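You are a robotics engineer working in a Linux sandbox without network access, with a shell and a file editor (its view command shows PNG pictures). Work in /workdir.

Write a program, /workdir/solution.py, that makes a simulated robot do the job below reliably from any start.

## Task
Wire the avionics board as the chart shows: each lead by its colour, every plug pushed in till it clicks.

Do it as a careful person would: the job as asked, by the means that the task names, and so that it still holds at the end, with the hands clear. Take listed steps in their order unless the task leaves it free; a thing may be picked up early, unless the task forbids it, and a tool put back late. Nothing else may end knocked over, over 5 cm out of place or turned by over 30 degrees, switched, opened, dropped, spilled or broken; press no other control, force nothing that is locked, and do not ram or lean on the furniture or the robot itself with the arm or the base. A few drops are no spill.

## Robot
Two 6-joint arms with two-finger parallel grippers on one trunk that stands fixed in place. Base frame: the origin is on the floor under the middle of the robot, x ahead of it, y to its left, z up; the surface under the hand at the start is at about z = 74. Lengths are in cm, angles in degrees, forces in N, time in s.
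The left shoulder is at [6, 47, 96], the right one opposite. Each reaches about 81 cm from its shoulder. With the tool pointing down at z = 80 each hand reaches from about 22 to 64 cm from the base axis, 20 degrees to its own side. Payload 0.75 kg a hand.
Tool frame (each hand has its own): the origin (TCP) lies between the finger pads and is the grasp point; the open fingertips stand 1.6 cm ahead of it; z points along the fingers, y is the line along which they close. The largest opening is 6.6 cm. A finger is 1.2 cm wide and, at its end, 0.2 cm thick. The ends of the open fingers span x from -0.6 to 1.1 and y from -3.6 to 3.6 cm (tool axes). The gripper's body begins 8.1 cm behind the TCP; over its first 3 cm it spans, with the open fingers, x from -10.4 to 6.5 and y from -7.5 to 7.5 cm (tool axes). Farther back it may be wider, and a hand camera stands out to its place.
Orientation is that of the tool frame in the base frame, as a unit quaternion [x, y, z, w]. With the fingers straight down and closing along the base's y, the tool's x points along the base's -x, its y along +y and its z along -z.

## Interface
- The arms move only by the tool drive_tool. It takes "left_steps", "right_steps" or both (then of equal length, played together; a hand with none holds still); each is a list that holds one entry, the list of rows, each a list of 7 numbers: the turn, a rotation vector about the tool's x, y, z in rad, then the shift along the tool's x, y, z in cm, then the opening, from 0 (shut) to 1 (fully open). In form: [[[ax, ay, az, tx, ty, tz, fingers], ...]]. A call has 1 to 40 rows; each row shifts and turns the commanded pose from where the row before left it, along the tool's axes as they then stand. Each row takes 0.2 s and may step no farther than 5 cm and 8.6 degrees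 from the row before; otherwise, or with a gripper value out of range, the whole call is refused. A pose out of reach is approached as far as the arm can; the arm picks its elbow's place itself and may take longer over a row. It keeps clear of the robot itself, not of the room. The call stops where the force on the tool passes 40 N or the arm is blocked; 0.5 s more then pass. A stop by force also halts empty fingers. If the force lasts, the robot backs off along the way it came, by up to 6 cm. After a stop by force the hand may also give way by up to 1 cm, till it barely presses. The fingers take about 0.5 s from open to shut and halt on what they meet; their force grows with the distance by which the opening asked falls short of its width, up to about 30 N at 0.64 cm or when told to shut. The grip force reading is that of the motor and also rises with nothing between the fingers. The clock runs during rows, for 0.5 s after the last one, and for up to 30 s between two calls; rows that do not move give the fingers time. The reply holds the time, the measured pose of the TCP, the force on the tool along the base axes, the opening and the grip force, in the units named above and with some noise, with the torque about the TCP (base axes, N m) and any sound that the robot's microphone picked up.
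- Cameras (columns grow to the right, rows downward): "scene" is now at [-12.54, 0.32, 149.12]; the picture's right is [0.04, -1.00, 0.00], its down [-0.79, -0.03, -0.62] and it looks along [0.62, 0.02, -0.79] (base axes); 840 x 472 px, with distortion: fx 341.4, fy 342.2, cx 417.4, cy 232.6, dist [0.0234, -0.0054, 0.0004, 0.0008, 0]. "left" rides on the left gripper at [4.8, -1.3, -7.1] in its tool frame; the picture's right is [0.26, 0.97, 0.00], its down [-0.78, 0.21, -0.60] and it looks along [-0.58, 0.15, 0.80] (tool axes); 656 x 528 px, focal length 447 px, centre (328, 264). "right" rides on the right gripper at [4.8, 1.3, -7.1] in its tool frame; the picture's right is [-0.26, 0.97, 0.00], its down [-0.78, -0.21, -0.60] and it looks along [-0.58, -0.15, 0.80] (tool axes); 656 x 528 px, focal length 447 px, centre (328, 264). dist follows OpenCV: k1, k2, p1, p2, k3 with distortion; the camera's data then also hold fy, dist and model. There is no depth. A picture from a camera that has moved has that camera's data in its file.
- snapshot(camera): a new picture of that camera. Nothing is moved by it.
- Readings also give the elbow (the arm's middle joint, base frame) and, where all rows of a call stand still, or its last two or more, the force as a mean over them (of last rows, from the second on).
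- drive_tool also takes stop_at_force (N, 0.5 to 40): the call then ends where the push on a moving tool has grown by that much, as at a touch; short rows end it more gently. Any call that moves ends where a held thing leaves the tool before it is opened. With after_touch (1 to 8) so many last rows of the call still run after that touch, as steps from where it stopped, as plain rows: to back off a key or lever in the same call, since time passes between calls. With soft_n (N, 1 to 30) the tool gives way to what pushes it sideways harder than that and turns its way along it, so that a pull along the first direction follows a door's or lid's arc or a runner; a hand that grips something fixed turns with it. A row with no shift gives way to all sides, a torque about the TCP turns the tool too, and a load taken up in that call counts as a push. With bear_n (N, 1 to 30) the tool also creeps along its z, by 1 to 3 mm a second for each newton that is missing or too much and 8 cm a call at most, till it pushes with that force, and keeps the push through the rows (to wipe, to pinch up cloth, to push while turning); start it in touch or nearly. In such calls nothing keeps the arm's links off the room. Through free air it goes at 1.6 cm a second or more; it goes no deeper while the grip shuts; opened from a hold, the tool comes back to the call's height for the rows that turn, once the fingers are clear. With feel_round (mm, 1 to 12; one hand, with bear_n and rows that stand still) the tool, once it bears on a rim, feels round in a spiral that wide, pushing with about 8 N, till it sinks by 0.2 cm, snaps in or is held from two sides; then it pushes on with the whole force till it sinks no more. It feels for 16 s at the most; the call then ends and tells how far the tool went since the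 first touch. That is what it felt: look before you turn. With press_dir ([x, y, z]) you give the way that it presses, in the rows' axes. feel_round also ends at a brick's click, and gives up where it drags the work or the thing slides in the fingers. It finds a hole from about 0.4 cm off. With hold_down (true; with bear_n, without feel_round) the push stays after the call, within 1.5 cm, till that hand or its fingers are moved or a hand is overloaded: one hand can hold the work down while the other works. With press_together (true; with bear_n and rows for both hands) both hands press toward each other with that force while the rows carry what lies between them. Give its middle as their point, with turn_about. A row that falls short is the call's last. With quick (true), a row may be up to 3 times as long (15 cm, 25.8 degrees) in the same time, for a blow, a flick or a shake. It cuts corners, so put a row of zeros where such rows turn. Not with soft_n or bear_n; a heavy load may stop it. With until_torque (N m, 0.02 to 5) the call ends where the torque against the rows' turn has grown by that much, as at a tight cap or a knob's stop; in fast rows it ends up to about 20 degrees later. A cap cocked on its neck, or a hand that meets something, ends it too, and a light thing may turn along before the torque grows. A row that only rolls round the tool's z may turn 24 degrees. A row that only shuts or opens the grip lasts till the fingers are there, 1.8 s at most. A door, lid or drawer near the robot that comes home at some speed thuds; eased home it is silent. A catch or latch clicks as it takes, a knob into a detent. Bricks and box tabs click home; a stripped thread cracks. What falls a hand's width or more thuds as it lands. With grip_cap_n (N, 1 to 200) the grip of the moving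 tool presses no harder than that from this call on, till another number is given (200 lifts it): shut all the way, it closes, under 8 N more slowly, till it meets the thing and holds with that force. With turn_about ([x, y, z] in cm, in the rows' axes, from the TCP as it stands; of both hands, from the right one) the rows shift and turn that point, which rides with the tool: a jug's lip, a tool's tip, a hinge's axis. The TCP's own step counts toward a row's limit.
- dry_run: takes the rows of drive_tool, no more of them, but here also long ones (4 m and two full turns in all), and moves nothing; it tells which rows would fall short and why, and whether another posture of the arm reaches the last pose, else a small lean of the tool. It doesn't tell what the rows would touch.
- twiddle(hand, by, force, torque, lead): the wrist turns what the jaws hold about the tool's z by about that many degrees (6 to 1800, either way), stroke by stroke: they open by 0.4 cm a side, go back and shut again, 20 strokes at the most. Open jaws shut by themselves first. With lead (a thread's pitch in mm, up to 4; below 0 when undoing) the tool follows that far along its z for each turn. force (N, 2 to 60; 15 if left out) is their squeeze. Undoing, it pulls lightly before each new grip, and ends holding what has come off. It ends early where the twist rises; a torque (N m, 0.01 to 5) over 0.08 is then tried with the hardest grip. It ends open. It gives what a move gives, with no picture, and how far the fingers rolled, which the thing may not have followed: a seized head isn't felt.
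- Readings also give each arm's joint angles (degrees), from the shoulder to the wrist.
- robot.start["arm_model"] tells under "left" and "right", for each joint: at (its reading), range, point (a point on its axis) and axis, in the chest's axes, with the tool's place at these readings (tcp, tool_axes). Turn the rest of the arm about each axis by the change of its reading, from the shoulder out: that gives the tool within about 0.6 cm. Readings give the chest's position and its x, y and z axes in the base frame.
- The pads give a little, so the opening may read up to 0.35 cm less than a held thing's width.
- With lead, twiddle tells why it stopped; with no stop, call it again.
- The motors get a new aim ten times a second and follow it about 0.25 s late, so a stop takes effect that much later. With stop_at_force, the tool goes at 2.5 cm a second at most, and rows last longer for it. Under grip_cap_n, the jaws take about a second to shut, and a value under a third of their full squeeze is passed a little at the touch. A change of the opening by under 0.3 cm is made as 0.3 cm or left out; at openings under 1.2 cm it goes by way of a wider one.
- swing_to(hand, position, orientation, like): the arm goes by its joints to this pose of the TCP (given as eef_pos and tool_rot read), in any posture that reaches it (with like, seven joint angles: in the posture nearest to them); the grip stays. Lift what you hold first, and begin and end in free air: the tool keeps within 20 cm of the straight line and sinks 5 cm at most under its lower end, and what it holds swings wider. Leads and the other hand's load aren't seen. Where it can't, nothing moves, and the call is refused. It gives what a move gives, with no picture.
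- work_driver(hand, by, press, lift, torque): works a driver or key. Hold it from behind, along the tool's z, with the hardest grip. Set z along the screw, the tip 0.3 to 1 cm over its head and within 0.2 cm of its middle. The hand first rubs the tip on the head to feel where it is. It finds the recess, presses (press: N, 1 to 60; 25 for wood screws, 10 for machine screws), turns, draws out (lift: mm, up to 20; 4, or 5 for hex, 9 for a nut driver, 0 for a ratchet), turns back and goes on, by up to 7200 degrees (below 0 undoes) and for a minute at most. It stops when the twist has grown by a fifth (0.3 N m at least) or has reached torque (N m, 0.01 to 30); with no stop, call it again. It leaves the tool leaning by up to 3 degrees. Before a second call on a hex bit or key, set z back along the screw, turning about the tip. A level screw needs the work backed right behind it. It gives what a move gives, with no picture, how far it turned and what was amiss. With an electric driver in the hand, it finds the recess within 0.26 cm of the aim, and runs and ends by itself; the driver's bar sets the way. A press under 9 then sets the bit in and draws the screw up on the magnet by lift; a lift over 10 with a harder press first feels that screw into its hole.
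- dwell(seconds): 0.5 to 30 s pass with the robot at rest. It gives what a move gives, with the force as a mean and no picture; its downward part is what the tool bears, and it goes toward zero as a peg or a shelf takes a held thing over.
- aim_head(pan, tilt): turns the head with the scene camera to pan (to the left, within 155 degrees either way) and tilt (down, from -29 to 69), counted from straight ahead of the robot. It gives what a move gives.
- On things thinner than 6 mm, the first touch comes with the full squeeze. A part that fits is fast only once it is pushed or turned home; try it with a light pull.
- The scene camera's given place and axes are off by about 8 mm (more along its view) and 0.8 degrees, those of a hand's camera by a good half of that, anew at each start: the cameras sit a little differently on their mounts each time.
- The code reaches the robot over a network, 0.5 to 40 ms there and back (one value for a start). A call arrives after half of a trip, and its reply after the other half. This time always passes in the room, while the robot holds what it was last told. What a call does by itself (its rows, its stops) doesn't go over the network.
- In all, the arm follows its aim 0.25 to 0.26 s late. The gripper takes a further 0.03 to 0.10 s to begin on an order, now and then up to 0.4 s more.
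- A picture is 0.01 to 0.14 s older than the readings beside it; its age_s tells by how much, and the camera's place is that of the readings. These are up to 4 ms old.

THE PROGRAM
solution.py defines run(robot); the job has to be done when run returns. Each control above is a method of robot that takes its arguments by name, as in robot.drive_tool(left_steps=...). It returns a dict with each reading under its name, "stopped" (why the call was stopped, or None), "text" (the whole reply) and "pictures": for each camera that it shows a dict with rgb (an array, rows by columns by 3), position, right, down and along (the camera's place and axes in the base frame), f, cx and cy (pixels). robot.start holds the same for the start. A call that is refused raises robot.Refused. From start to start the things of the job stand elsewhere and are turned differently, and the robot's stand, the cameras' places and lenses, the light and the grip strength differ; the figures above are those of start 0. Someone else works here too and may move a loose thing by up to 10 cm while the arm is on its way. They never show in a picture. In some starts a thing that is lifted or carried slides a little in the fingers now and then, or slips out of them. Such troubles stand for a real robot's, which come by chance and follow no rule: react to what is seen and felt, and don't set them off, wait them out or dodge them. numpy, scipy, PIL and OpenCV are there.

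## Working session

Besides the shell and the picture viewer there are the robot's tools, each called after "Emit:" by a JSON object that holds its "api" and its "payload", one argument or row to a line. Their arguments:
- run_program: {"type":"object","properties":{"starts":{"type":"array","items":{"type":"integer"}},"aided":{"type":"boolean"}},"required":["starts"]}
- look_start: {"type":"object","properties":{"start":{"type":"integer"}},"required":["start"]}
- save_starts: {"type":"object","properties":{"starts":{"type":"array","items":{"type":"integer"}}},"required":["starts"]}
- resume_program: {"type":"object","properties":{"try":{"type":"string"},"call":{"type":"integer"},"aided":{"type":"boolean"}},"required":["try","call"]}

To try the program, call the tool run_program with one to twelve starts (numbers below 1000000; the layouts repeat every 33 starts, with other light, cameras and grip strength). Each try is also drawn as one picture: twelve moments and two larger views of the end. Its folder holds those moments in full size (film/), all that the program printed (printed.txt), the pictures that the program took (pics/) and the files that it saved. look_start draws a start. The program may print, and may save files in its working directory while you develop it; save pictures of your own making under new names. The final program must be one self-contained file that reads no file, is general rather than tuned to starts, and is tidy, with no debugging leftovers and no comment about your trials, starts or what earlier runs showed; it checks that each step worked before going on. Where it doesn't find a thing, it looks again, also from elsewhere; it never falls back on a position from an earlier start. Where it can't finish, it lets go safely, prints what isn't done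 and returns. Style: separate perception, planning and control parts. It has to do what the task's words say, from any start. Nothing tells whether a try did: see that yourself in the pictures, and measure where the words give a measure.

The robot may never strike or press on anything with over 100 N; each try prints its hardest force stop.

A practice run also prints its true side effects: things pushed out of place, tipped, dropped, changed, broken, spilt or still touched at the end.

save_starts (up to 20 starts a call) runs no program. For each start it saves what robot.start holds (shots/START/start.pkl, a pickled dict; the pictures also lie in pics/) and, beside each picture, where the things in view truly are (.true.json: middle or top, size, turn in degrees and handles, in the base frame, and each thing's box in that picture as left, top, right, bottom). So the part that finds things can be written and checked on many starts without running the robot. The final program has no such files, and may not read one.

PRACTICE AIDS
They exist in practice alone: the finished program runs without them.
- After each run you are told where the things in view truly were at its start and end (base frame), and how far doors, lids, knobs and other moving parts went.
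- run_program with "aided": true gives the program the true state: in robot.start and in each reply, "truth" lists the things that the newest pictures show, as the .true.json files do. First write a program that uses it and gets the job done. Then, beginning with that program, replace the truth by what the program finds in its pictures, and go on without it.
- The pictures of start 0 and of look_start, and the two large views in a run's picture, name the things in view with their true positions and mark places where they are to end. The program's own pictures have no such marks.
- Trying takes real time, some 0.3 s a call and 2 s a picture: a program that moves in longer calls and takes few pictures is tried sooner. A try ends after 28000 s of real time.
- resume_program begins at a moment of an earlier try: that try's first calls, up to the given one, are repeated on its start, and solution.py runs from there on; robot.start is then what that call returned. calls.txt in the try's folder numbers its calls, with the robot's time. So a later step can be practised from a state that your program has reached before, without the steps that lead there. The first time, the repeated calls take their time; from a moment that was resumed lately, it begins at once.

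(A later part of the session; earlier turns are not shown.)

```bash
cd /workdir && cat src/g_control.py; sed -n 1,260p src/h_skills.py
```

```text
# =============================================================================
# Control: the arms and the cameras
# =============================================================================

class Setback(Exception):
    """A step didn't work out; the job takes stock and tries again."""


class Arm:
    """One arm's readings, and the lag by which friction and load keep each joint behind its command."""
    LAG_BACK = np.radians([-0.14, -1.1, -0.33, -0.25, -0.27, -0.13])
    LAG_FORTH = np.radians([0.21, 0.45, 0.33, 0.22, 0.26, 0.26])
    GIVE = np.radians(1 / np.array([6.0, 4.6, 5.5, 1.25, 2.9, 0.25]))

    def __init__(self, side, start):
        self.side = side
        self.chain = Chain(start["arm_model"][side], pose(np.transpose(start["chest axes"]), start["chest position"]))
        self.q = self.commanded = None
        self.driven, self.pressing = np.zeros(6), False
        self.read(start)
        self.opening = 0.0 if self.gap < 2 else min(1.0, self.gap / FULL_GAP)

    def read(self, reply):
        """Takes new readings. In free air they also correct what is believed of the command, which isn't read."""
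        self.reported = pose(Rotation.from_quat(reply[self.side + "_tool_rot"]).as_matrix(), reply[self.side + "_eef_pos"])
        before, self.q = self.q, self.chain.solve(self.reported, np.radians(reply[self.side + "_joint angles"])[self.chain.moving])
        self.gap = reply[self.side + "_finger_gap"]
        self.wrench = np.r_[reply[self.side + "_ft_force"], reply[self.side + "_ft_torque"]]
        if self.commanded is None:
            self.commanded, self.pressing = self.q, False
        elif not self.pressing:
            lag, moved = self.commanded - self.q, np.degrees(abs(self.q - before))
            usual = np.where(self.driven > 0, self.LAG_FORTH, self.LAG_BACK)
            lag += abs(self.driven) * np.interp(moved, (1, 5), (0.6, 1)) * (usual - lag)
            self.commanded = self.q + np.clip(lag, self.LAG_BACK - np.radians(0.4), self.LAG_FORTH + np.radians(0.4))
        self.driven = np.zeros(6)

    def rows_through(self, commands):
        last, rows = self.chain.forward(self.commanded), []
        for command in commands:
            twist = twist_between(last, self.chain.forward(command))
            twist *= min(1.0, 4.9 / max(1e-6, np.linalg.norm(twist[:3])), 0.148 / max(1e-6, np.linalg.norm(twist[3:])))
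            rows.append([*map(float, twist[3:]), *map(float, twist[:3]), self.opening])
            last = nudged(last, twist)
        self.commanded = self.chain.solve(last, commands[-1])
        return rows

    def free_rows(self, path):
        """Rows that take the joints through a path in free air, each joint led by its lag."""
        reached, lag, commands = self.q, self.commanded - self.q, []
        for q in path:
            moves = abs(q - reached) > np.radians(0.08)
            self.driven = np.where(moves, np.sign(q - reached), self.driven)
            lag = np.where(moves, np.where(q > reached, self.LAG_FORTH, self.LAG_BACK), lag)
            reached = np.where(moves, q, reached)
            commands.append(reached + lag)
        return self.rows_through(commands)

    def pressing_rows(self, q, point, force, direction, count):
        """Rows that make a point of the tool press with a force, and with no other, as it moves on in a direction from q."""
        T, J = self.chain.jacobian(q)
        load = self.GIVE * (J.T @ np.r_[force, np.cross(T[:3, :3] @ point, force)]) / 100
        turns = np.linalg.solve(J, np.r_[unit(direction), 0, 0, 0])
        friction = np.interp(np.degrees(turns), (-0.2, 0.2), (0, 1))
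        command = q + load + self.LAG_BACK + friction * (self.LAG_FORTH - self.LAG_BACK)
        self.pressing = True
        return self.rows_through(np.linspace(self.commanded, command, count + 1)[1:])

    def relaxing_rows(self, count):
        """Rows that take the push off where the tool now is."""
        return self.rows_through(np.linspace(self.commanded, self.q + (self.LAG_BACK + self.LAG_FORTH) / 2, count + 1)[1:])


class Hands:
    """Moves both hands in true coordinates and takes pictures."""

    def __init__(self, robot):
        self.robot = robot
        self.arms = {side: Arm(side, robot.start) for side in SIDES}
        self.given_mounts = {side: inverse(arm.reported) @ Picture(robot.start["pictures"][side]).pose for side, arm in self.arms.items()}
        self.calibration = Calibration({side: arm.chain for side, arm in self.arms.items()}, self.given_mounts)
        self.gains = {side: np.ones(3) for side in SIDES}
        self.clicks = self.pops = 0

    def snapshot(self, camera):
        return self.robot.snapshot(camera=camera)["pictures"][camera]

    def look(self, side):
        """A hand camera's picture. Its given place also tells how far the arm has crept since the last readings."""
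        picture, arm = Picture(self.snapshot(side), self.gains[side]), self.arms[side]
        arm.q = arm.chain.solve(picture.pose @ inverse(self.given_mounts[side]), arm.q)
        picture.pose = self.calibration.camera(side, arm.q)
        hide_fingers(picture, self.calibration.mount(side), arm.gap)
        return picture

    def tool(self, side):
        return self.calibration.tool(side, self.arms[side].q)

    def absorb(self, reply):
        for arm in self.arms.values():
            arm.read(reply)
        self.clicks += "snap" in str(reply.get("heard"))
        self.pops += "pop" in str(reply.get("heard"))
        return reply

    def drive(self, rows):
        """Plays each hand's rows. A stop makes the measured pose the commanded one."""
        try:
            reply = self.robot.drive_tool(**{side + "_steps": [steps] for side, steps in rows.items()})
        except self.robot.Refused as refusal:
            for side in rows:
                self.arms[side].commanded = self.arms[side].q
            raise Setback(f"a move was refused: {refusal}")
        if reply["stopped"]:
            for side in rows:
                self.arms[side].commanded = None
        return self.absorb(reply)

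    def wait(self, seconds):
        self.absorb(self.robot.dwell(seconds=seconds))

    def set_gap(self, side, gap):
        self.arms[side].opening = float(np.clip(gap / FULL_GAP, 0, 1))
        self.drive({side: [[0.0] * 6 + [self.arms[side].opening]]})

    def readings_for(self, side, tool):
        chain = self.arms[side].chain
        q = chain.posture(tool)
        return self.calibration.readings_for(side, tool, self.arms[side].q if q is None else q)

    def sweep(self, ends, lift=0.0, speed=20.0, smooth=False):
        """Takes the hands to these readings in one go, at a speed in cm a second."""
        count = 1
        for side, end in ends.items():
            arm = self.arms[side]
            path = [arm.q] + arm.chain.between(arm.q, end, np.linspace(0, 1, 9)[1:], lift)
            tools = [arm.chain.forward(q) for q in path]
            twists = np.array([twist_between(a, b) for a, b in zip(tools, tools[1:])])
            pace = max(np.linalg.norm(twists[:, :3], axis=1).max() / (0.2 * speed),
                       np.degrees(np.linalg.norm(twists[:, 3:], axis=1).max()) / 7.5,
                       np.degrees(abs(np.diff(path, axis=0)).max()) / 12)
            count = max(count, int(np.ceil(8 * pace * (1.5 if smooth else 1))))
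        shares = np.linspace(0, 1, count + 1)[1:]
        if smooth:
            shares = shares ** 2 * (3 - 2 * shares)
        paths = {side: self.arms[side].chain.between(self.arms[side].q, end, shares, lift) for side, end in ends.items()}
        for done in range(0, count, 40):
            reply = self.drive({side: self.arms[side].free_rows(path[done:done + 40]) for side, path in paths.items()})
            if reply["stopped"]:
                raise Setback("a move was stopped: " + reply["stopped"])

    def move(self, side, tool, **options):
        self.sweep({side: self.readings_for(side, tool)}, **options)

    def settle(self, side, tool, point, tolerance=0.15, tries=4):
        """Corrects until a point that rides with the tool is where the pose puts it."""
        for _ in range(tries):
            if np.linalg.norm(carry(self.tool(side), point) - carry(tool, point)) < tolerance:
                break
            self.move(side, tool)

    def press(self, side, tool, point, force, slide=(0, 0, 0)):
        """Pushes down (or pulls up) at a point of the tool, with the tool at a true pose that it may have to slide to."""
        direction = 0.15 * np.sign(force[2]) * UP + slide
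        reply = self.drive({side: self.arms[side].pressing_rows(self.readings_for(side, tool), point, force, direction, 3)})
        if reply["stopped"]:
            raise Setback("a push was stopped: " + reply["stopped"])

    def relax(self, side):
        arm = self.arms[side]
        if arm.pressing:
            self.drive({side: arm.relaxing_rows(3)})
            arm.pressing = False

# =============================================================================
# Skills: looking about, taking hold, pushing home
# =============================================================================

@dataclass
class Hold:
    """How a hand has its end of the lead.

    That is the plug's pose in the tool's frame, whether it has only the cord, and by how many degrees the far
    plug turned out to be twisted when it hung free.
    """
    grip: np.ndarray
    by_cord: bool = False
    twist: float = 0.0

    @property
    def across(self):
        return abs(self.grip[1, 0]) > 0.7

    def cord_end(self):
        return PINCH if self.by_cord else carry(self.grip, CORD_END)

    def free_length(self):
        return CORD_LENGTH - (CORD_END[2] - CORD_GRIP[2]) * self.by_cord

    def width(self, plug):
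        return CORD_WIDTH if self.by_cord else plug.thickness if self.across else plug.width

    def upright_tool(self, cord_end, azimuth):
        """The tool's pose that has the plug point down, with the cord leaving the hold at a place."""
        axes = upright((0, 0, 0), azimuth) @ inverse(pose(frame_along(self.grip[:3, 2], [0, 1, 0]), self.grip[:3, 3]))
        return shifted(axes, cord_end - carry(axes, self.cord_end()))


def facing(plug_pose, azimuth):
    """A round plug's pose, rolled to suit a hand that comes along the azimuth."""
    return pose(frame_along(plug_pose[:3, 2], heading(azimuth + 90)), plug_pose[:3, 3])


def flipped(plug_pose):
    return plug_pose @ pose(rotation(np.pi * UP))


class Skills:
    """The single steps of the job. Each checks its own outcome and raises Setback if it failed."""

    def __init__(self, robot):
        self.robot, self.hands = robot, Hands(robot)
        self.calibration, self.arms = self.hands.calibration, self.hands.arms
        self.planner, self.lead, self.holds = None, None, {}

    # ---- getting about

    def stance_now(self, side):
        tool, arm = self.hands.tool(side), self.arms[side]
        return Stance(side, tool, arm.q, self.planner.balls(side, tool, arm.q, arm.gap), 0.0)

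    def anchors(self):
        return [self.calibration.socket(name) - CORD_END for name in self.lead.sockets if name in self.planner.seated]

    def overstretch(self, tools):
        if not self.holds:
            return 0
        ends = [carry(tools[side], hold.cord_end()) for side, hold in self.holds.items()] + self.anchors()
        length = min(hold.free_length() for hold in self.holds.values())
        return max((np.linalg.norm(a - b) - (length - 2) for a, b in permutations(ends, 2)), default=0)

    def detours(self, sides):
        """Readings with the hands above the board, each to its own side."""
        board = self.calibration.board()[:3, 3]
        for height, back, azimuth in product((20, 13), (4, 10), (60, 30)):
            stances = [self.planner.stance(side, pose(tool_axes(-azimuth * OUTWARD[side], 40), board + [-back, 7.5 * OUTWARD[side], height]), 2)
                       for side in sides]
            if all(stance.cost < np.inf for stance in stances):
                yield {stance.side: stance.q for stance in stances}

    def travel(self, tools, **options):
        """Takes hands to true poses by a free way."""
        goals = {side: self.hands.readings_for(side, tool) for side, tool in tools.items()}
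        goals = {side: q for side, q in goals.items() if abs(q - self.arms[side].q).max() > np.radians(1.5)}
        if not goals:
            return
        legs = self.planner.route({side: arm.q for side, arm in self.arms.items()}, goals,
                                  {side: arm.gap for side, arm in self.arms.items()}, self.overstretch, self.detours(goals))
        if legs is None:
            raise Setback("no free way for the " + " and the ".join(goals) + " hand")
        for ends, lift in legs:
            self.hands.sweep(ends, lift, **options)
            self.check_holds()

    @staticmethod
    def rest_pose(side):
        return pose(tool_axes(-25 * OUTWARD[side], 0), (30, 36 * OUTWARD[side], 100))

    def rest(self, *sides):
        self.travel({side: self.rest_pose(side) for side in sides})

    def viewing(self, side, target, axes, distance, dip=0.0):
        """Tool pose from which the camera sees a target at a distance, dip degrees under the picture's middle."""
        spot = carry(self.calibration.mount(side), distance * np.array([0, -np.sin(np.radians(dip)), np.cos(np.radians(dip))]))
        return pose(axes, target - axes @ spot)

    # ---- the board

    def find_board(self):
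        for pan, tilt in ((0, 50), (-10, 44), (8, 56)):
            self.hands.absorb(self.robot.aim_head(pan=pan, tilt=tilt))
            picture = Picture(self.hands.snapshot("scene"))
            found = locate_board(picture, USUAL_TABLE_Z)
            if found is not None:
                self.calibration.place_board(found[0], found[1], USUAL_TABLE_Z + SOCKET_HEIGHT, found[2])
                return locate_table(picture, USUAL_TABLE_Z)
        raise Setback("the board is not to be seen")

    def measure_mount(self, side):
        for turn in (0, 25, -25, 50):
            if turn:
                self.travel({side: self.rest_pose(side) @ pose(rotation(UP * np.radians(turn)))})
            found = fit_fingers(Picture(self.hands.snapshot(side)), self.calibration.mounts[side], self.arms[side].gap)
            if found:
                return self.calibration.place_camera(side, *found)
        raise Setback(f"the {side} camera doesn't show its fingertips")

    def study_board(self, side):
        """Looks at the board from several sides, which calibrates the arm."""
        middle, views, gains = self.calibration.board()[:3, 3], 0, []
        radial = azimuth_of(middle - self.arms[side].chain.shoulder)
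        for turn, tilt, distance, dip in ((0, -5, 30, 0), (50, -15, 24, 0), (40, 42, 22, 16), (-35, 42, 22, 16), (-30, 5, 22, 0)):
            axes = tool_axes(radial + turn * OUTWARD[side], tilt)
            stance = best_stance(
                self.planner.stance(side, self.viewing(side, middle + [-back, aside * OUTWARD[side], 0], axes, distance, dip), FULL_GAP)
                for back in (0, 3) for aside in (2, 6, 10))
            if stance:
                self.travel({side: stance.tool})
                picture = self.hands.look(side)
                if self.calibration.observe(side, self.arms[side].q, picture, self.planner.free_sockets(), dark_spots(picture), 5):
                    views += 1
                    gains.append(colour_gains(picture, self.calibration.board()))
        gains = [g for g in gains if g is not None]
        if views < 3 or not gains:
            raise Setback(f"the {side} camera doesn't show the sockets")
        self.hands.gains[side] = self.hands.gains[side] * np.median(gains, 0)

    def get_ready(self):
        for side in SIDES:
            self.arms[side].opening = 1.0
        self.hands.sweep({side: self.hands.readings_for(side, self.rest_pose(side)) for side in SIDES}, lift=3)
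        self.planner = Planner(self.calibration, self.find_board())
        for side in SIDES:
            self.measure_mount(side)
            self.study_board(side)
            self.rest(side)

    # ---- taking a lead from the table

    def survey(self, side, x, aside):
        """A picture from above of a place on the table, aside from the board's middle; None if the arm can't take one."""
        target = np.array([x, self.calibration.board()[1, 3] + OUTWARD[side] * aside, self.planner.table_z])
        stance = best_stance(
            self.planner.stance(side, self.viewing(side, target, tool_axes(turn * OUTWARD[side], tilt), 36), FULL_GAP)
            for turn in (10, -10, -30) for tilt in (-30, -20, -10, 0, 10))
        if stance is None:
            return None
        self.arms[side].opening = 1.0
        self.travel({side: stance.tool, OTHER[side]: self.rest_pose(OTHER[side])})
        return self.hands.look(side)

    def level_tool(self, plug_pose, grip, floor_z):
        """The tool's pose above a lying plug for a grip, with the fingertips clear of the floor."""
        tool = min((T @ inverse(grip) for T in (plug_pose, flipped(plug_pose))), key=lambda T: T[2, 2])
        return shifted(tool, UP * max(0.0, floor_z + 0.03 - carry(tool, np.vstack(finger_parts(0)))[:, 2].min()))

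    def table_grasps(self, side, sighting):
        """Costed ways to take a lying plug: the grip and the tool's pose."""
        plug, on_edge = self.lead.plug, lies_on_edge(self.lead.plug, sighting.pose)
        lying = lying_pose(sighting.middle, sighting.pose[:3, 2], on_edge)
        for slant, extra in ((SLANT, 0), (70, 16), (90, 14), (110, 18)):
            grip = grip_pose(PLUG_GRIP if slant == SLANT else MIDDLE, slant, on_edge)
            tool = self.level_tool(lying, grip, sighting.middle[2] - (plug.width if on_edge else plug.thickness) / 2)
            cost = extra + sum(self.planner.stance(side, shifted(tool, UP * up), plug.width + 1.3).cost for up in (0, 6)) / 2
            yield cost, shifted(grip, (lying[:3, 3] - (tool @ grip)[:3, 3]) @ tool[:3, :3]), tool

    def take_from_table(self, side, sighting):
        plug, on_edge = self.lead.plug, lies_on_edge(self.lead.plug, sighting.pose)
        on_table = floor_depth(self.calibration.board(), sighting.middle) == SOCKET_HEIGHT
        doubt = lying_doubt(on_edge, 0.25 if on_table else 0.8, 1.2, 8, 3 if on_table else 10)
        for height in (6, 2):
            grasp = cheapest(self.table_grasps(side, sighting))
            if grasp is None:
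                raise Setback("the plug lies out of reach")
            self.arms[side].opening = (plug.width + (2.5 if height > 3 else 1.3)) / FULL_GAP
            if height > 3:
                self.travel({side: shifted(grasp[2], UP * height), OTHER[side]: self.rest_pose(OTHER[side])})
            else:
                self.hands.move(side, shifted(grasp[2], UP * height))
            sighting = find_plug(self.hands.look(side), self.lead, Sighting(sighting.pose, doubt),
                                 [lying_doubt(on_edge, 0.5, 1.2, 16, 10)], 0.6)
            if sighting is None:
                raise Setback("the plug isn't where it was")
            doubt = lying_doubt(on_edge, 0.15, 0.3, 4, 3)
        _, grip, tool = cheapest(self.table_grasps(side, sighting)) or grasp
        self.hands.settle(side, shifted(tool, UP * 1.2), PINCH, 0.2, 2)
        self.hands.move(side, tool, speed=5)
        self.hands.settle(side, tool, PINCH, 0.2, 2)
        self.close_on(side, Hold(inverse(self.hands.tool(side)) @ tool @ grip))
        self.hands.move(side, shifted(self.hands.tool(side), UP * 6), speed=6)
        self.measure_hold(side, self.hands.look(side))

    # ---- what is in hand

    def has_hold(self, side, hold):
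        width = hold.width(self.lead.plug)
        return width - (0.33 if hold.by_cord else 0.3) < self.arms[side].gap < width + (0.15 if hold.by_cord else 0.02)

    def forget_lost_holds(self):
        """Gives the hands whose fingers have closed on nothing since they took hold."""
        lost = [side for side, hold in self.holds.items()
                if self.arms[side].gap < hold.width(self.lead.plug) - (0.33 if hold.by_cord else 0.45)]
        for side in lost:
            del self.holds[side]
        return lost

    def check_holds(self):
        for side in self.forget_lost_holds():
            raise Setback(f"the lead has slipped from the {side} hand")

    def close_on(self, side, hold):
        """Shuts a hand. A flat plug may turn between the fingers as they meet it."""
        hold.grip[1, 3] = 0
        self.hands.set_gap(side, 0)
        for result in (hold, Hold(hold.grip @ pose(rotation(UP * np.pi / 2)), hold.by_cord)):
            if self.has_hold(side, result):
                self.holds[side] = result
                return
        gap = self.arms[side].gap
        self.hands.set_gap(side, self.lead.plug.width + 1.3)
        raise Setback(f"the {side} fingers closed to {gap:.2f} cm")

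    def measure_hold(self, side, picture, least=0.55):
        """Updates where the plug sits in the fingers. Tells whether the picture showed it."""
        self.check_holds()
        hold, tool = self.holds[side], self.hands.tool(side)
        square = pose(frame_along(hold.grip[:3, 2] * [1, 0, 1], [0, 1, 0]), hold.grip[:3, 3] * [1, 0, 1])
        if hold.across:
            square = square @ pose(rotation(UP * np.pi / 2))
        doubts = [spread((0.04, shift, shift), (turn, 1.5, 1.5)) if hold.across else spread((shift, 0.04, shift), (1.5, turn, 1.5))
                  for shift, turn in ((0.25, 4), (0.4, 12), (0.8, 28))]
        seen = find_plug(picture, self.lead, Sighting(tool @ square, doubts[0]), doubts[1:], least)
        if seen:
            hold.grip = inverse(tool) @ seen.pose
        return seen is not None

    @staticmethod
    def drawn_back(tool, share=1.0):
        return shifted(tool, share * (1.5 * UP - 3.5 * tool[:3, 2]))

    def back_off(self, side):
        """Draws an empty hand back along its fingers, so that cords slip off them, till it is over those on the board."""
        tool, other = self.drawn_back(self.hands.tool(side)), self.stance_now(OTHER[side])
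```

```bash
cd /workdir && sed -n 260,651p src/h_skills.py
```

```text
        tool, other = self.drawn_back(self.hands.tool(side)), self.stance_now(OTHER[side])
        self.hands.move(side, tool, speed=10)
        if tool[2, 3] < self.calibration.board()[2, 3] + 9:
            ways = [shifted(tool, up * UP - back * tool[:3, 2]) for up, back in ((3, 4.5), (4.5, 2.5), (6, 0))]
            best = cheapest((self.planner.stance(side, way, 2, [other]).cost + 4 * k, way) for k, way in enumerate(ways))
            if best:
                self.hands.move(side, best[1], speed=12)

    def let_go(self, side):
        hold = self.holds.pop(side)
        self.hands.set_gap(side, hold.width(self.lead.plug) + (2 if hold.by_cord else 0.8))
        self.back_off(side)

    # ---- from hand to hand

    def loose_plug(self, tool, hold):
        """Where the plug should hang that is neither held nor seated: the far one, or the one under a hold on the cord."""
        plug = tool @ hold.grip
        middle = carry(plug, MIDDLE) if self.anchors() else hanging_from(carry(tool, hold.cord_end()), -plug[:3, 2], hold.free_length())
        return upright(middle + UP * MIDDLE[2], azimuth_of(plug[:3, 1]) - 90 + hold.twist)

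    def hanging_grasps(self, side, plug_pose, wanted, others, azimuths):
        """Stances in which a hand would have a hanging plug by the wanted hold."""
        any_side = self.lead.plug.round or wanted.by_cord
        for plug in [facing(plug_pose, a) for a in azimuths] if any_side else [plug_pose, flipped(plug_pose)]:
            tool = plug @ inverse(wanted.grip)
            stance = self.planner.stance(side, tool, 4, others)
            if stance.cost < np.inf:
                stance.cost += self.planner.stance(side, self.stand_off(tool, 8), 4, others).cost / 2
            yield stance

    @staticmethod
    def stand_off(tool, distance):
        return shifted(tool, distance * (0.25 * UP - unit(tool[:3, 2] * [1, 1, 0])))

    def offering_poses(self, holder):
        """Tool poses that have the loose plug hang over the board."""
        hold, board, anchors = self.holds[holder], self.calibration.board()[:3, 3], self.anchors()
        if anchors:
            for bearing, (radius, height), azimuth in product(range(90, 271, 30), ((9, 10), (5, 12)), range(20, 121, 20)):
                yield hold.upright_tool(anchors[0] + radius * heading(bearing) + height * UP, -azimuth * OUTWARD[holder])
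        else:
            for back, aside, azimuth in product((4, 9), (-5, 2, 9), range(-20, 101, 20)):
                axes = pose(tool_axes(-azimuth * OUTWARD[holder], 30))
                place = np.array([max(30, board[0] - back), board[1] + aside, board[2] + 15])
                yield shifted(axes, place - carry(self.loose_plug(axes, hold), MIDDLE))

    def meeting(self, holder, wanted):
        """Tool poses for the hand that has the lead, and for the other on the loose plug by one of the costed holds."""
        hold, taker, options = self.holds[holder], OTHER[holder], []
        azimuths = -OUTWARD[taker] * np.arange(0, 101, 20)
        for tool in self.offering_poses(holder):
            stance = self.planner.stance(holder, tool, 1.2)
            if stance.cost < 15:
                cord = np.reshape([(*place, 0) for end in self.anchors() for place in np.linspace(end, tool[:3, 3], 8)[:6]], (-1, 4))
                options += [(cost + stance.cost + grasp.cost + 2 * ramp(gap_between(grasp.balls, cord), 3, -1), tool, grasp.tool)
                            for cost, new in wanted
                            for grasp in self.hanging_grasps(taker, self.loose_plug(tool, hold), new, [stance], azimuths)
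                            if grasp.cost < np.inf]
        best = cheapest(options)
        if best is None:
            raise Setback("no place to pass the lead")
        return best[1:]

    def hoist(self, side, goal):
        """Lifts the lead to the goal's height, as near above where it lies as the arm can."""
        now = self.hands.tool(side)
        back = -(now @ self.holds[side].grip)[:3, 2] * [1, 1, 0]
        options = []
        for ahead, share, tilt in product((0, 8, 16), (0, 0.3, 0.6), (0, 15, 30)):
            place = (1 - share) * (now[:3, 3] + ahead * back) + share * goal[:3, 3]
            tool = pose(tool_axes(azimuth_of(now[:3, 1]) - 90, tilt), (*place[:2], goal[2, 3]))
            options.append((self.planner.stance(side, tool, 1.2).cost + 10 * share - 0.1 * ahead, tool))
        best = cheapest(options)
        if best:
            self.travel({side: best[1]}, speed=12, smooth=True)

    def pass_loose_plug(self, holder, wanted):
        """Lets the loose plug hang from one hand, and takes it with the other by one of the costed holds."""
        taker, hold = OTHER[holder], self.holds[holder]
        for _ in range(3):
            high, low = self.meeting(holder, wanted)
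            if self.hands.tool(holder)[2, 3] < high[2, 3] - 8:
                self.hoist(holder, high)
            self.travel({holder: high}, speed=20, smooth=True)
            foreseen = self.loose_plug(self.hands.tool(holder), hold)
            doubt = spread(0.9, (8, 8, 50)) if self.anchors() else spread((1.3, 1.3, 0.8), (5, 5, 30))
            seen = self.spot_hanging(taker, Sighting(foreseen, doubt), low)
            if not self.lead.plug.round:
                hold.twist += (azimuth_of(seen.pose[:3, 1]) - azimuth_of(foreseen[:3, 1]) + 90) % 180 - 90
            stances = [(cost, new, self.grasp_for(taker, seen, new, low, (0, -20, 20))) for cost, new in wanted]
            best = cheapest((cost + stance.cost, new, stance.tool) for cost, new, stance in stances if stance)
            if best and best[0] < min(map(first, wanted)) + 20:
                return self.take_hanging(taker, seen, *best[1:])
            self.rest(taker)
        raise Setback("the plug hangs out of reach")

    def grasp_for(self, side, seen, wanted, tool, turns=(0,)):
        """The best stance for taking a hanging plug; a round one from about where this tool pose is."""
        azimuths = azimuth_of(tool[:3, 2]) + np.array(turns)
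        straight = upright(seen.middle + UP * MIDDLE[2], azimuth_of(seen.pose[:3, 1]) - 90)
        options = [replace(stance, cost=stance.cost + 0.3 * angle_between(plug[:3, 2], seen.pose[:3, 2])
                           + 0.03 * angle_between(stance.tool[:3, 2], tool[:3, 2]))
                   for plug in (seen.pose, blend(seen.pose, straight, 0.5))
                   for stance in self.hanging_grasps(side, plug, wanted, [self.stance_now(OTHER[side])], azimuths)]
        return best_stance(options)

    def vantage(self, side, middle, azimuth):
        """A tool pose from which a hanging plug shows from above, and against the mat if may be; or None."""
        board, holder, options = self.calibration.board(), self.stance_now(OTHER[side]), []
        for turn, (tilt, distance) in product(range(-60, 61, 20), ((25, 23), (35, 22), (15, 27))):
            tool = self.viewing(side, middle, tool_axes(azimuth + turn, tilt), distance, 14)
            sight = middle - (tool @ self.calibration.mount(side))[:3, 3]
            ground = [middle + sight * (board[2, 3] - depth - middle[2]) / sight[2] for depth in (-2, 0, 2, 4)]
            bright = sum(floor_depth(board, place) == 0 or not 22 < place[0] < board[0, 3] + 16 for place in ground)
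            options.append((self.planner.stance(side, tool, FULL_GAP, [holder]).cost + 2 * bright + 0.04 * abs(turn), tool))
        return (cheapest(options) or (0, None))[1]

    def spot_hanging(self, side, expected, tool):
        """Finds the free end, from the side and from above; a flat plug's turn shows best from above."""
        views = [self.stand_off(tool, 10), self.vantage(side, expected.middle, azimuth_of(tool[:3, 2]))]
        for view in views if self.lead.plug.round else views[::-1]:
            if view is not None:
                self.arms[side].opening = 1.0
                self.travel({side: view})
                seen = self.watch_hanging(side, expected, [spread(2, (16, 16, 30))], 0.8, 0.66)
                if seen:
                    return seen
        raise Setback("the hanging plug is not to be seen")

    def watch_hanging(self, side, expected, widenings, tolerance, least):
        """A sighting of a hanging plug that agrees with the one before, so that it has stopped swinging; or None."""
        last, misses = expected if expected.mark else None, 0
        for pause in (0.5, 1.3, 0.8, 2.2, 1.7, 3.1, 2.5, 3.5):
            self.check_holds()
            seen = find_plug(self.hands.look(side), self.lead, expected, widenings, least)
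            if seen and last and np.linalg.norm(seen.middle - last.middle) < tolerance:
                return seen
            last, misses = seen or last, misses + (seen is None)
            if misses == 2:
                return None
            self.hands.wait(pause)
        raise Setback("the hanging plug doesn't come to rest")

    def take_hanging(self, side, seen, wanted, tool):
        """Closes in on a hanging plug, or on its cord, from near this tool pose, and takes it."""
        sink = UP * (CORD_GRIP[2] - PLUG_GRIP[2]) * wanted.by_cord
        self.arms[side].opening = 4 / FULL_GAP
        self.travel({side: shifted(self.stand_off(tool, 9), sink)})
        for distance, tolerance in ((4.5, 0.7), (0, 0.45))[:1 if wanted.by_cord else 2]:
            self.hands.move(side, shifted(self.stand_off(tool, distance), sink), speed=12)
            expected = Sighting(seen.pose, 4 * seen.covariance + spread(0.3, (2, 2, 6)), seen.mark)
            seen = self.watch_hanging(side, expected, [spread(0.9, (12, 12, 25))], tolerance, 0.6) or expected
            stance = self.grasp_for(side, seen, wanted, tool)
            if not seen.mark or stance is None or angle_between(stance.tool[:3, 2], tool[:3, 2]) > 50:
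                raise Setback("the hanging plug is not where it can be taken")
            tool = stance.tool
        self.hands.settle(side, tool, PINCH, 0.2, 3)
        self.close_on(side, Hold(inverse(self.hands.tool(side)) @ tool @ wanted.grip, wanted.by_cord))
        if not wanted.by_cord:
            self.measure_hold(side, self.hands.look(side))

    def release_end(self, side):
        """With the lead in both hands, brings one hand under the other and lets its end hang."""
        keeper, hold = OTHER[side], self.holds[side]
        high, low = self.meeting(keeper, [(0, Hold(grip_pose(CORD_GRIP, SLANT), by_cord=True))])
        end = carry(self.loose_plug(high, self.holds[keeper]), CORD_END)
        low = shifted(low, end - carry(low, hold.cord_end()))
        if self.hands.tool(side)[2, 3] > self.hands.tool(keeper)[2, 3] - 8:
            level = (high[2, 3] - low[2, 3]) / 2
            self.travel({keeper: shifted(high, [0, 7 * OUTWARD[keeper], -level]), side: shifted(low, [0, 7 * OUTWARD[side], level])})
        self.travel({keeper: high, side: low}, speed=12)
        self.let_go(side)

    # ---- plugging in

    def seatings(self, side, socket, grip, seated):
        """Stances with a plug in this grip home in the socket. It costs if other plugs would hide that from the camera."""
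        board, mouth = azimuth_of(self.calibration.board()[:3, 0]), self.calibration.socket(socket)
        if self.lead.plug.round:
            grip = pose(frame_along(grip[:3, 2], [0, 1, 0]), grip[:3, 3])
        gap = Hold(grip).width(self.lead.plug) + 0.5
        for azimuth in range(-100, 101, 10) if self.lead.plug.round else (0, 180):
            stance = self.planner.stance(side, upright(mouth, board + azimuth) @ inverse(grip), gap, seated=seated)
            eye = (stance.tool @ self.calibration.mount(side))[:3, 3] + 2 * UP
            sight = np.column_stack([np.linspace(mouth, eye, 16), np.zeros(16)])
            yield replace(stance, cost=stance.cost + 6 * ramp(gap_between(sight, self.planner.plug_balls(seated)), 0.8, 0))

    def waiting_places(self, side, holds, working):
        """Costed poses in which a hand keeps its end near while the other works in the given stance."""
        hold, now = holds[side], self.hands.tool(side)[:3, 3]
        others = [working] + [self.planner.stance(working.side, shifted(working.tool, up * UP - back * working.tool[:3, 2]), 2)
                              for up, back in ((7, 0), (1.5, 3.5), (4.5, 8))]
        anchor = carry(working.tool, holds[working.side].cord_end())
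        rings = ((12, 8), (9, 11)) if hold.by_cord else ((14, 6), (12, 10))
        for bearing, (radius, height), azimuth in product(range(30, 211, 30), rings, range(-10, 111, 30)):
            place = anchor + radius * heading(bearing * OUTWARD[side]) + height * UP
            stance = self.planner.stance(side, hold.upright_tool(place, -azimuth * OUTWARD[side]), 1.2, others)
            yield stance.cost + 0.05 * np.linalg.norm(place - now), stance.tool

    def go_to_work(self, working, hold, tool):
        """Brings a hand to a pose near its working stance, and the other to rest or, with its end, to a place to wait."""
        side, other = working.side, OTHER[working.side]
        if other not in self.holds:
            return self.travel({side: tool, other: self.rest_pose(other)}, speed=15)
        places = sorted(self.waiting_places(other, {**self.holds, side: hold}, working), key=first)
        if places[0][0] == np.inf:
            raise Setback("no room for the other hand")
        self.travel({side: tool, other: places[0][1]}, speed=15)

    def plug_in(self, side, socket):
        working = best_stance(self.seatings(side, socket, self.holds[side].grip, self.planner.seated))
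        if working is None:
            raise Setback(f"the {side} hand can't get at {socket}")
        self.go_to_work(working, self.holds[side], shifted(working.tool, 7 * UP))
        self.push_home(side, socket, azimuth_of((working.tool @ self.holds[side].grip)[:3, 1]) - 90)
        self.let_go(side)
        self.rest(side)

    def tip_offset(self, side, socket):
        """Where the held plug's tip is, seen from the socket's mouth."""
        return carry(self.hands.tool(side) @ self.holds[side].grip, self.lead.plug.tip) - self.calibration.socket(socket)

    def tool_for_tip(self, side, socket, azimuth, offset):
        """The tool's pose with the held plug upright and its tip at an offset from the socket's mouth."""
        shoulder = self.calibration.socket(socket) + offset + self.lead.plug.tip
        return upright(shoulder, azimuth) @ inverse(self.holds[side].grip)

    def sight_socket(self, side, socket, picture):
        """Corrects the arm's calibration by a socket's mouth. Tells whether the picture showed it."""
        mouth = find_mouth(picture, self.lead.plug, self.calibration.board() @ pose(None, [*SOCKETS[socket], 0]))
        return mouth is not None and self.calibration.observe(side, self.arms[side].q, picture, [socket], mouth[None], 1) > 0

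    def take_aim(self, side, socket, azimuth):
        """Brings the plug just over the socket, and sees where both truly are. Tells whether the socket showed."""
        plug, plug_shown, socket_shown = self.lead.plug, False, False
        for height, aside in ((0.9, 0), (1.6, 1.0), (1.6, -1.0), (5, 0), (9, 0)):
            if plug_shown and (socket_shown or height > 2):
                break
            self.hands.move(side, self.tool_for_tip(side, socket, azimuth, height * UP + aside * heading(azimuth + 90)), speed=10)
            picture = self.hands.look(side)
            plug_shown = plug_shown or self.measure_hold(side, picture, 0.75 if height < 2 else 0.55)
            socket_shown = socket_shown or (height < 2 and self.sight_socket(side, socket, picture))
        if not plug_shown:
            raise Setback("the plug is not to be seen in the fingers")
        if self.planner.stance(side, self.tool_for_tip(side, socket, azimuth, 0.3 * UP - plug.tip), plug.width).cost == np.inf:
            raise Setback("the plug has shifted in the fingers")
        if np.linalg.norm(self.tip_offset(side, socket) - 0.9 * UP) > 0.8:
            self.hands.move(side, self.tool_for_tip(side, socket, azimuth, 0.9 * UP), speed=10)
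        return socket_shown

    def push_home(self, side, socket, azimuth):
        """From above the socket: pushes the plug in till it clicks."""
        clicks = self.hands.clicks
        for doubt in (1.0, 1.4, 1.8):
            search = MouthSearch(azimuth, doubt * np.array((0.14, 0.08) if self.take_aim(side, socket, azimuth) else (0.2, 0.2)))
            try:
                if self.feel_for_mouth(side, socket, azimuth, search):
                    self.bear_down(side, socket, azimuth, clicks)
            except Setback as setback:
                print(f"{self.lead.colour} lead: {setback}")
            self.hands.relax(side)
            if self.hands.clicks > clicks:
                self.planner.seated[socket] = self.lead.plug
                return
            self.draw_out(side, socket)
        raise Setback(f"no click from {socket}")

    def feel_for_mouth(self, side, socket, azimuth, search):
        """Sets the pin down where the mouth is likeliest to be, again and again. Tells whether it has sunk in."""
        tip, drift = carry(self.holds[side].grip, self.lead.plug.tip), np.zeros(3)
        for _ in range(6):
            aim = search.best() - drift
            self.hands.settle(side, self.tool_for_tip(side, socket, azimuth, aim + 0.3 * UP), tip, 0.12)
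            self.hands.press(side, self.tool_for_tip(side, socket, azimuth, aim - 0.1 * UP), tip, -6 * UP)
            landed = self.tip_offset(side, socket)
            self.hands.press(side, self.tool_for_tip(side, socket, azimuth, landed), tip, -11 * UP)
            pushed = self.tip_offset(side, socket)
            if pushed[2] < np.clip(landed[2] - 0.1, -0.18, -0.05):
                return True
            search.missed(pushed)
            drift += 0.5 * (landed - aim - drift) * [1, 1, 0]
            self.draw_out(side, socket, 0.6)
        return False

    def bear_down(self, side, socket, azimuth, clicks):
        """With the pin in the socket: pushes harder and harder, easing any push from the side, and rocks a plug that jams."""
        plug, sideways = self.lead.plug, np.zeros(3)
        tip, entry = carry(self.holds[side].grip, plug.tip), self.tip_offset(side, socket) * [1, 1, 0]
        steps = [(12, 0, 0), (15, 0, 0), (20, 0, 0), (20, 0, 0), (22, 2, 0), (22, -2, 0), (22, 0, 2.5), (22, 0, -2.5),
                 (26, 3.5, 0), (26, -3.5, 0), (28, 0, 0)]
        for newtons, lean, nod in steps:
            offset = entry + self.tip_offset(side, socket) * UP
            pivot = pose(None, self.calibration.socket(socket) + offset)
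            rock = pose(rotation(np.radians(lean) * heading(azimuth) + np.radians(nod) * heading(azimuth + 90)))
            tool = pivot @ rock @ inverse(pivot) @ self.tool_for_tip(side, socket, azimuth, offset)
            self.hands.press(side, tool, tip, sideways - newtons * UP)
            now, felt = self.tip_offset(side, socket), self.arms[side].wrench[:3] * [1, 1, 0]
            if self.hands.clicks > clicks:
                if now[2] < 0.07 - plug.pin_length or lean or nod:
                    return
            elif np.linalg.norm(now[:2] - entry[:2]) > 0.45 or (nod and now[2] > -0.3):
                raise Setback(f"the plug doesn't go into {socket}")
            sideways = np.clip(sideways + 0.7 * felt * ramp(np.linalg.norm(felt), 4, 8), -12, 12)

    def draw_out(self, side, socket, height=2.0):
        """Pulls the held plug straight up, rocking it if need be, till its tip is at a height over the socket."""
        start, tip = self.hands.tool(side), carry(self.holds[side].grip, self.lead.plug.tip)
        for newtons, lean in ((5, 0), (10, 0), (15, 0), (18, 2), (18, -2), (22, 0), (26, 3), (26, -3), (32, 0)):
            if self.tip_offset(side, socket)[2] < -0.1:
                rock = pose(rotation(np.radians(lean) * np.cross(self.holds[side].grip[:3, 2], [0, 1, 0])))
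                tool = shifted(start, (self.hands.tool(side) - start)[:3, 3] * UP) @ pose(None, tip) @ rock @ pose(None, -tip)
                self.hands.press(side, tool, tip, newtons * UP)
        self.hands.relax(side)
        self.check_holds()
        if self.tip_offset(side, socket)[2] < -0.1:
            raise Setback(f"the plug is stuck in {socket}")
        self.hands.move(side, shifted(self.hands.tool(side), max(0.2, height - self.tip_offset(side, socket)[2]) * UP), speed=8)

    def unplug(self, socket, hold, working):
        """Takes a seated plug in the given stance and pulls it out."""
        side, plug = working.side, self.lead.plug
        self.arms[side].opening = (hold.width(plug) + 1) / FULL_GAP
        self.go_to_work(working, hold, self.drawn_back(working.tool, 1.3))
        self.hands.move(side, self.drawn_back(working.tool, 0.6), speed=10)
        seen = find_plug(self.hands.look(side), self.lead, Sighting(working.tool @ hold.grip, spread(0.2, 1.5)))
        if seen is None:
            raise Setback(f"the plug in {socket} is not to be seen")
        tool = shifted(working.tool, seen.middle - carry(working.tool @ hold.grip, MIDDLE))
        self.hands.settle(side, tool, PINCH, 0.12)
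        self.close_on(side, Hold(inverse(self.hands.tool(side)) @ tool @ hold.grip))
        try:
            self.draw_out(side, socket)
        except Setback:
            if side in self.holds:
                self.hands.relax(side)
                self.let_go(side)
            raise
        del self.planner.seated[socket]
        self.hands.move(side, shifted(self.hands.tool(side), 4 * UP), speed=10)
        self.measure_hold(side, self.hands.look(side))

    # ---- looking the work over, and giving up

    def open_holes(self, side):
        """The sockets that show empty from above though a plug has clicked in them."""
        board = self.calibration.board()[:3, 3]
        stance = best_stance(
            self.planner.stance(side, self.viewing(side, board + [0, 5 * OUTWARD[side], 0], tool_axes(-turn * OUTWARD[side], tilt), 30, 12), FULL_GAP)
            for turn in (0, 20, 40) for tilt in (-10, 5))
        if stance is None:
            return []
        self.arms[side].opening = 1.0
        self.travel({side: stance.tool})
        picture, empty = self.hands.look(side), []
        self.rest(side)
        spots = picture.on_level(dark_spots(picture), board[2])
        for lead, name in ((lead, name) for lead in CHART for name in lead.sockets if name in self.planner.seated):
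            mouth = self.calibration.socket(name)
            if (np.linalg.norm(spots - mouth, axis=1) < 0.5).any():
                if find_plug(picture, lead, Sighting(upright(mouth, 0), spread(0.3, 2))) is None:
                    empty.append(name)
        return empty

    def laying_ways(self, side):
        """Costed ways to put a held end down: the tool's poses, from above to the last."""
        hold, board, anchors = self.holds[side], self.calibration.board(), self.anchors()
        if anchors:
            places = [(anchors[0] + 11 * heading(bearing), bearing) for bearing in range(0, 360, 30)]
        else:
            places = [(np.array([x, board[1, 3] + aside * OUTWARD[side], 0]), 180) for x in (30, 35) for aside in (27, 33, 39)]
        for (place, bearing), turn, height in product(places, range(-150, 181, 30), (0.8, 2, 5)):
            floor_z = board[2, 3] - floor_depth(board, place)
            last = self.level_tool(lying_pose((*place[:2], floor_z + height), heading(bearing + turn), hold.across), hold.grip, floor_z)
            raised = pose(tool_axes(azimuth_of(last[:3, 1]) - 90, 10), last[:3, 3] + [17, 0, 20])
            way = [shifted(last, 5 * UP), last] if anchors else [shifted(raised, 9 * UP), raised, last]
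            cost = self.planner.stance(side, last, 3).cost + 3 * last[2, 3] + abs(turn) / 15
            if cost < np.inf:
                yield cost + self.planner.stance(side, way[0], 3).cost / 2, way

    def lay_down(self):
        """Lays the lead out on the mat, away from its edge; or, with one end seated, lowers the other. Then lets go."""
        if len(self.holds) == 2:
            self.release_end(min(SIDES, key=lambda side: self.hands.tool(side)[2, 3]))
        for side in list(self.holds):
            self.rest(OTHER[side])
            best = cheapest(self.laying_ways(side))
            if best:
                self.travel({side: best[1][0]}, speed=15, smooth=True)
                for tool in best[1][1:]:
                    self.hands.move(side, tool, speed=8)
            self.let_go(side)
```

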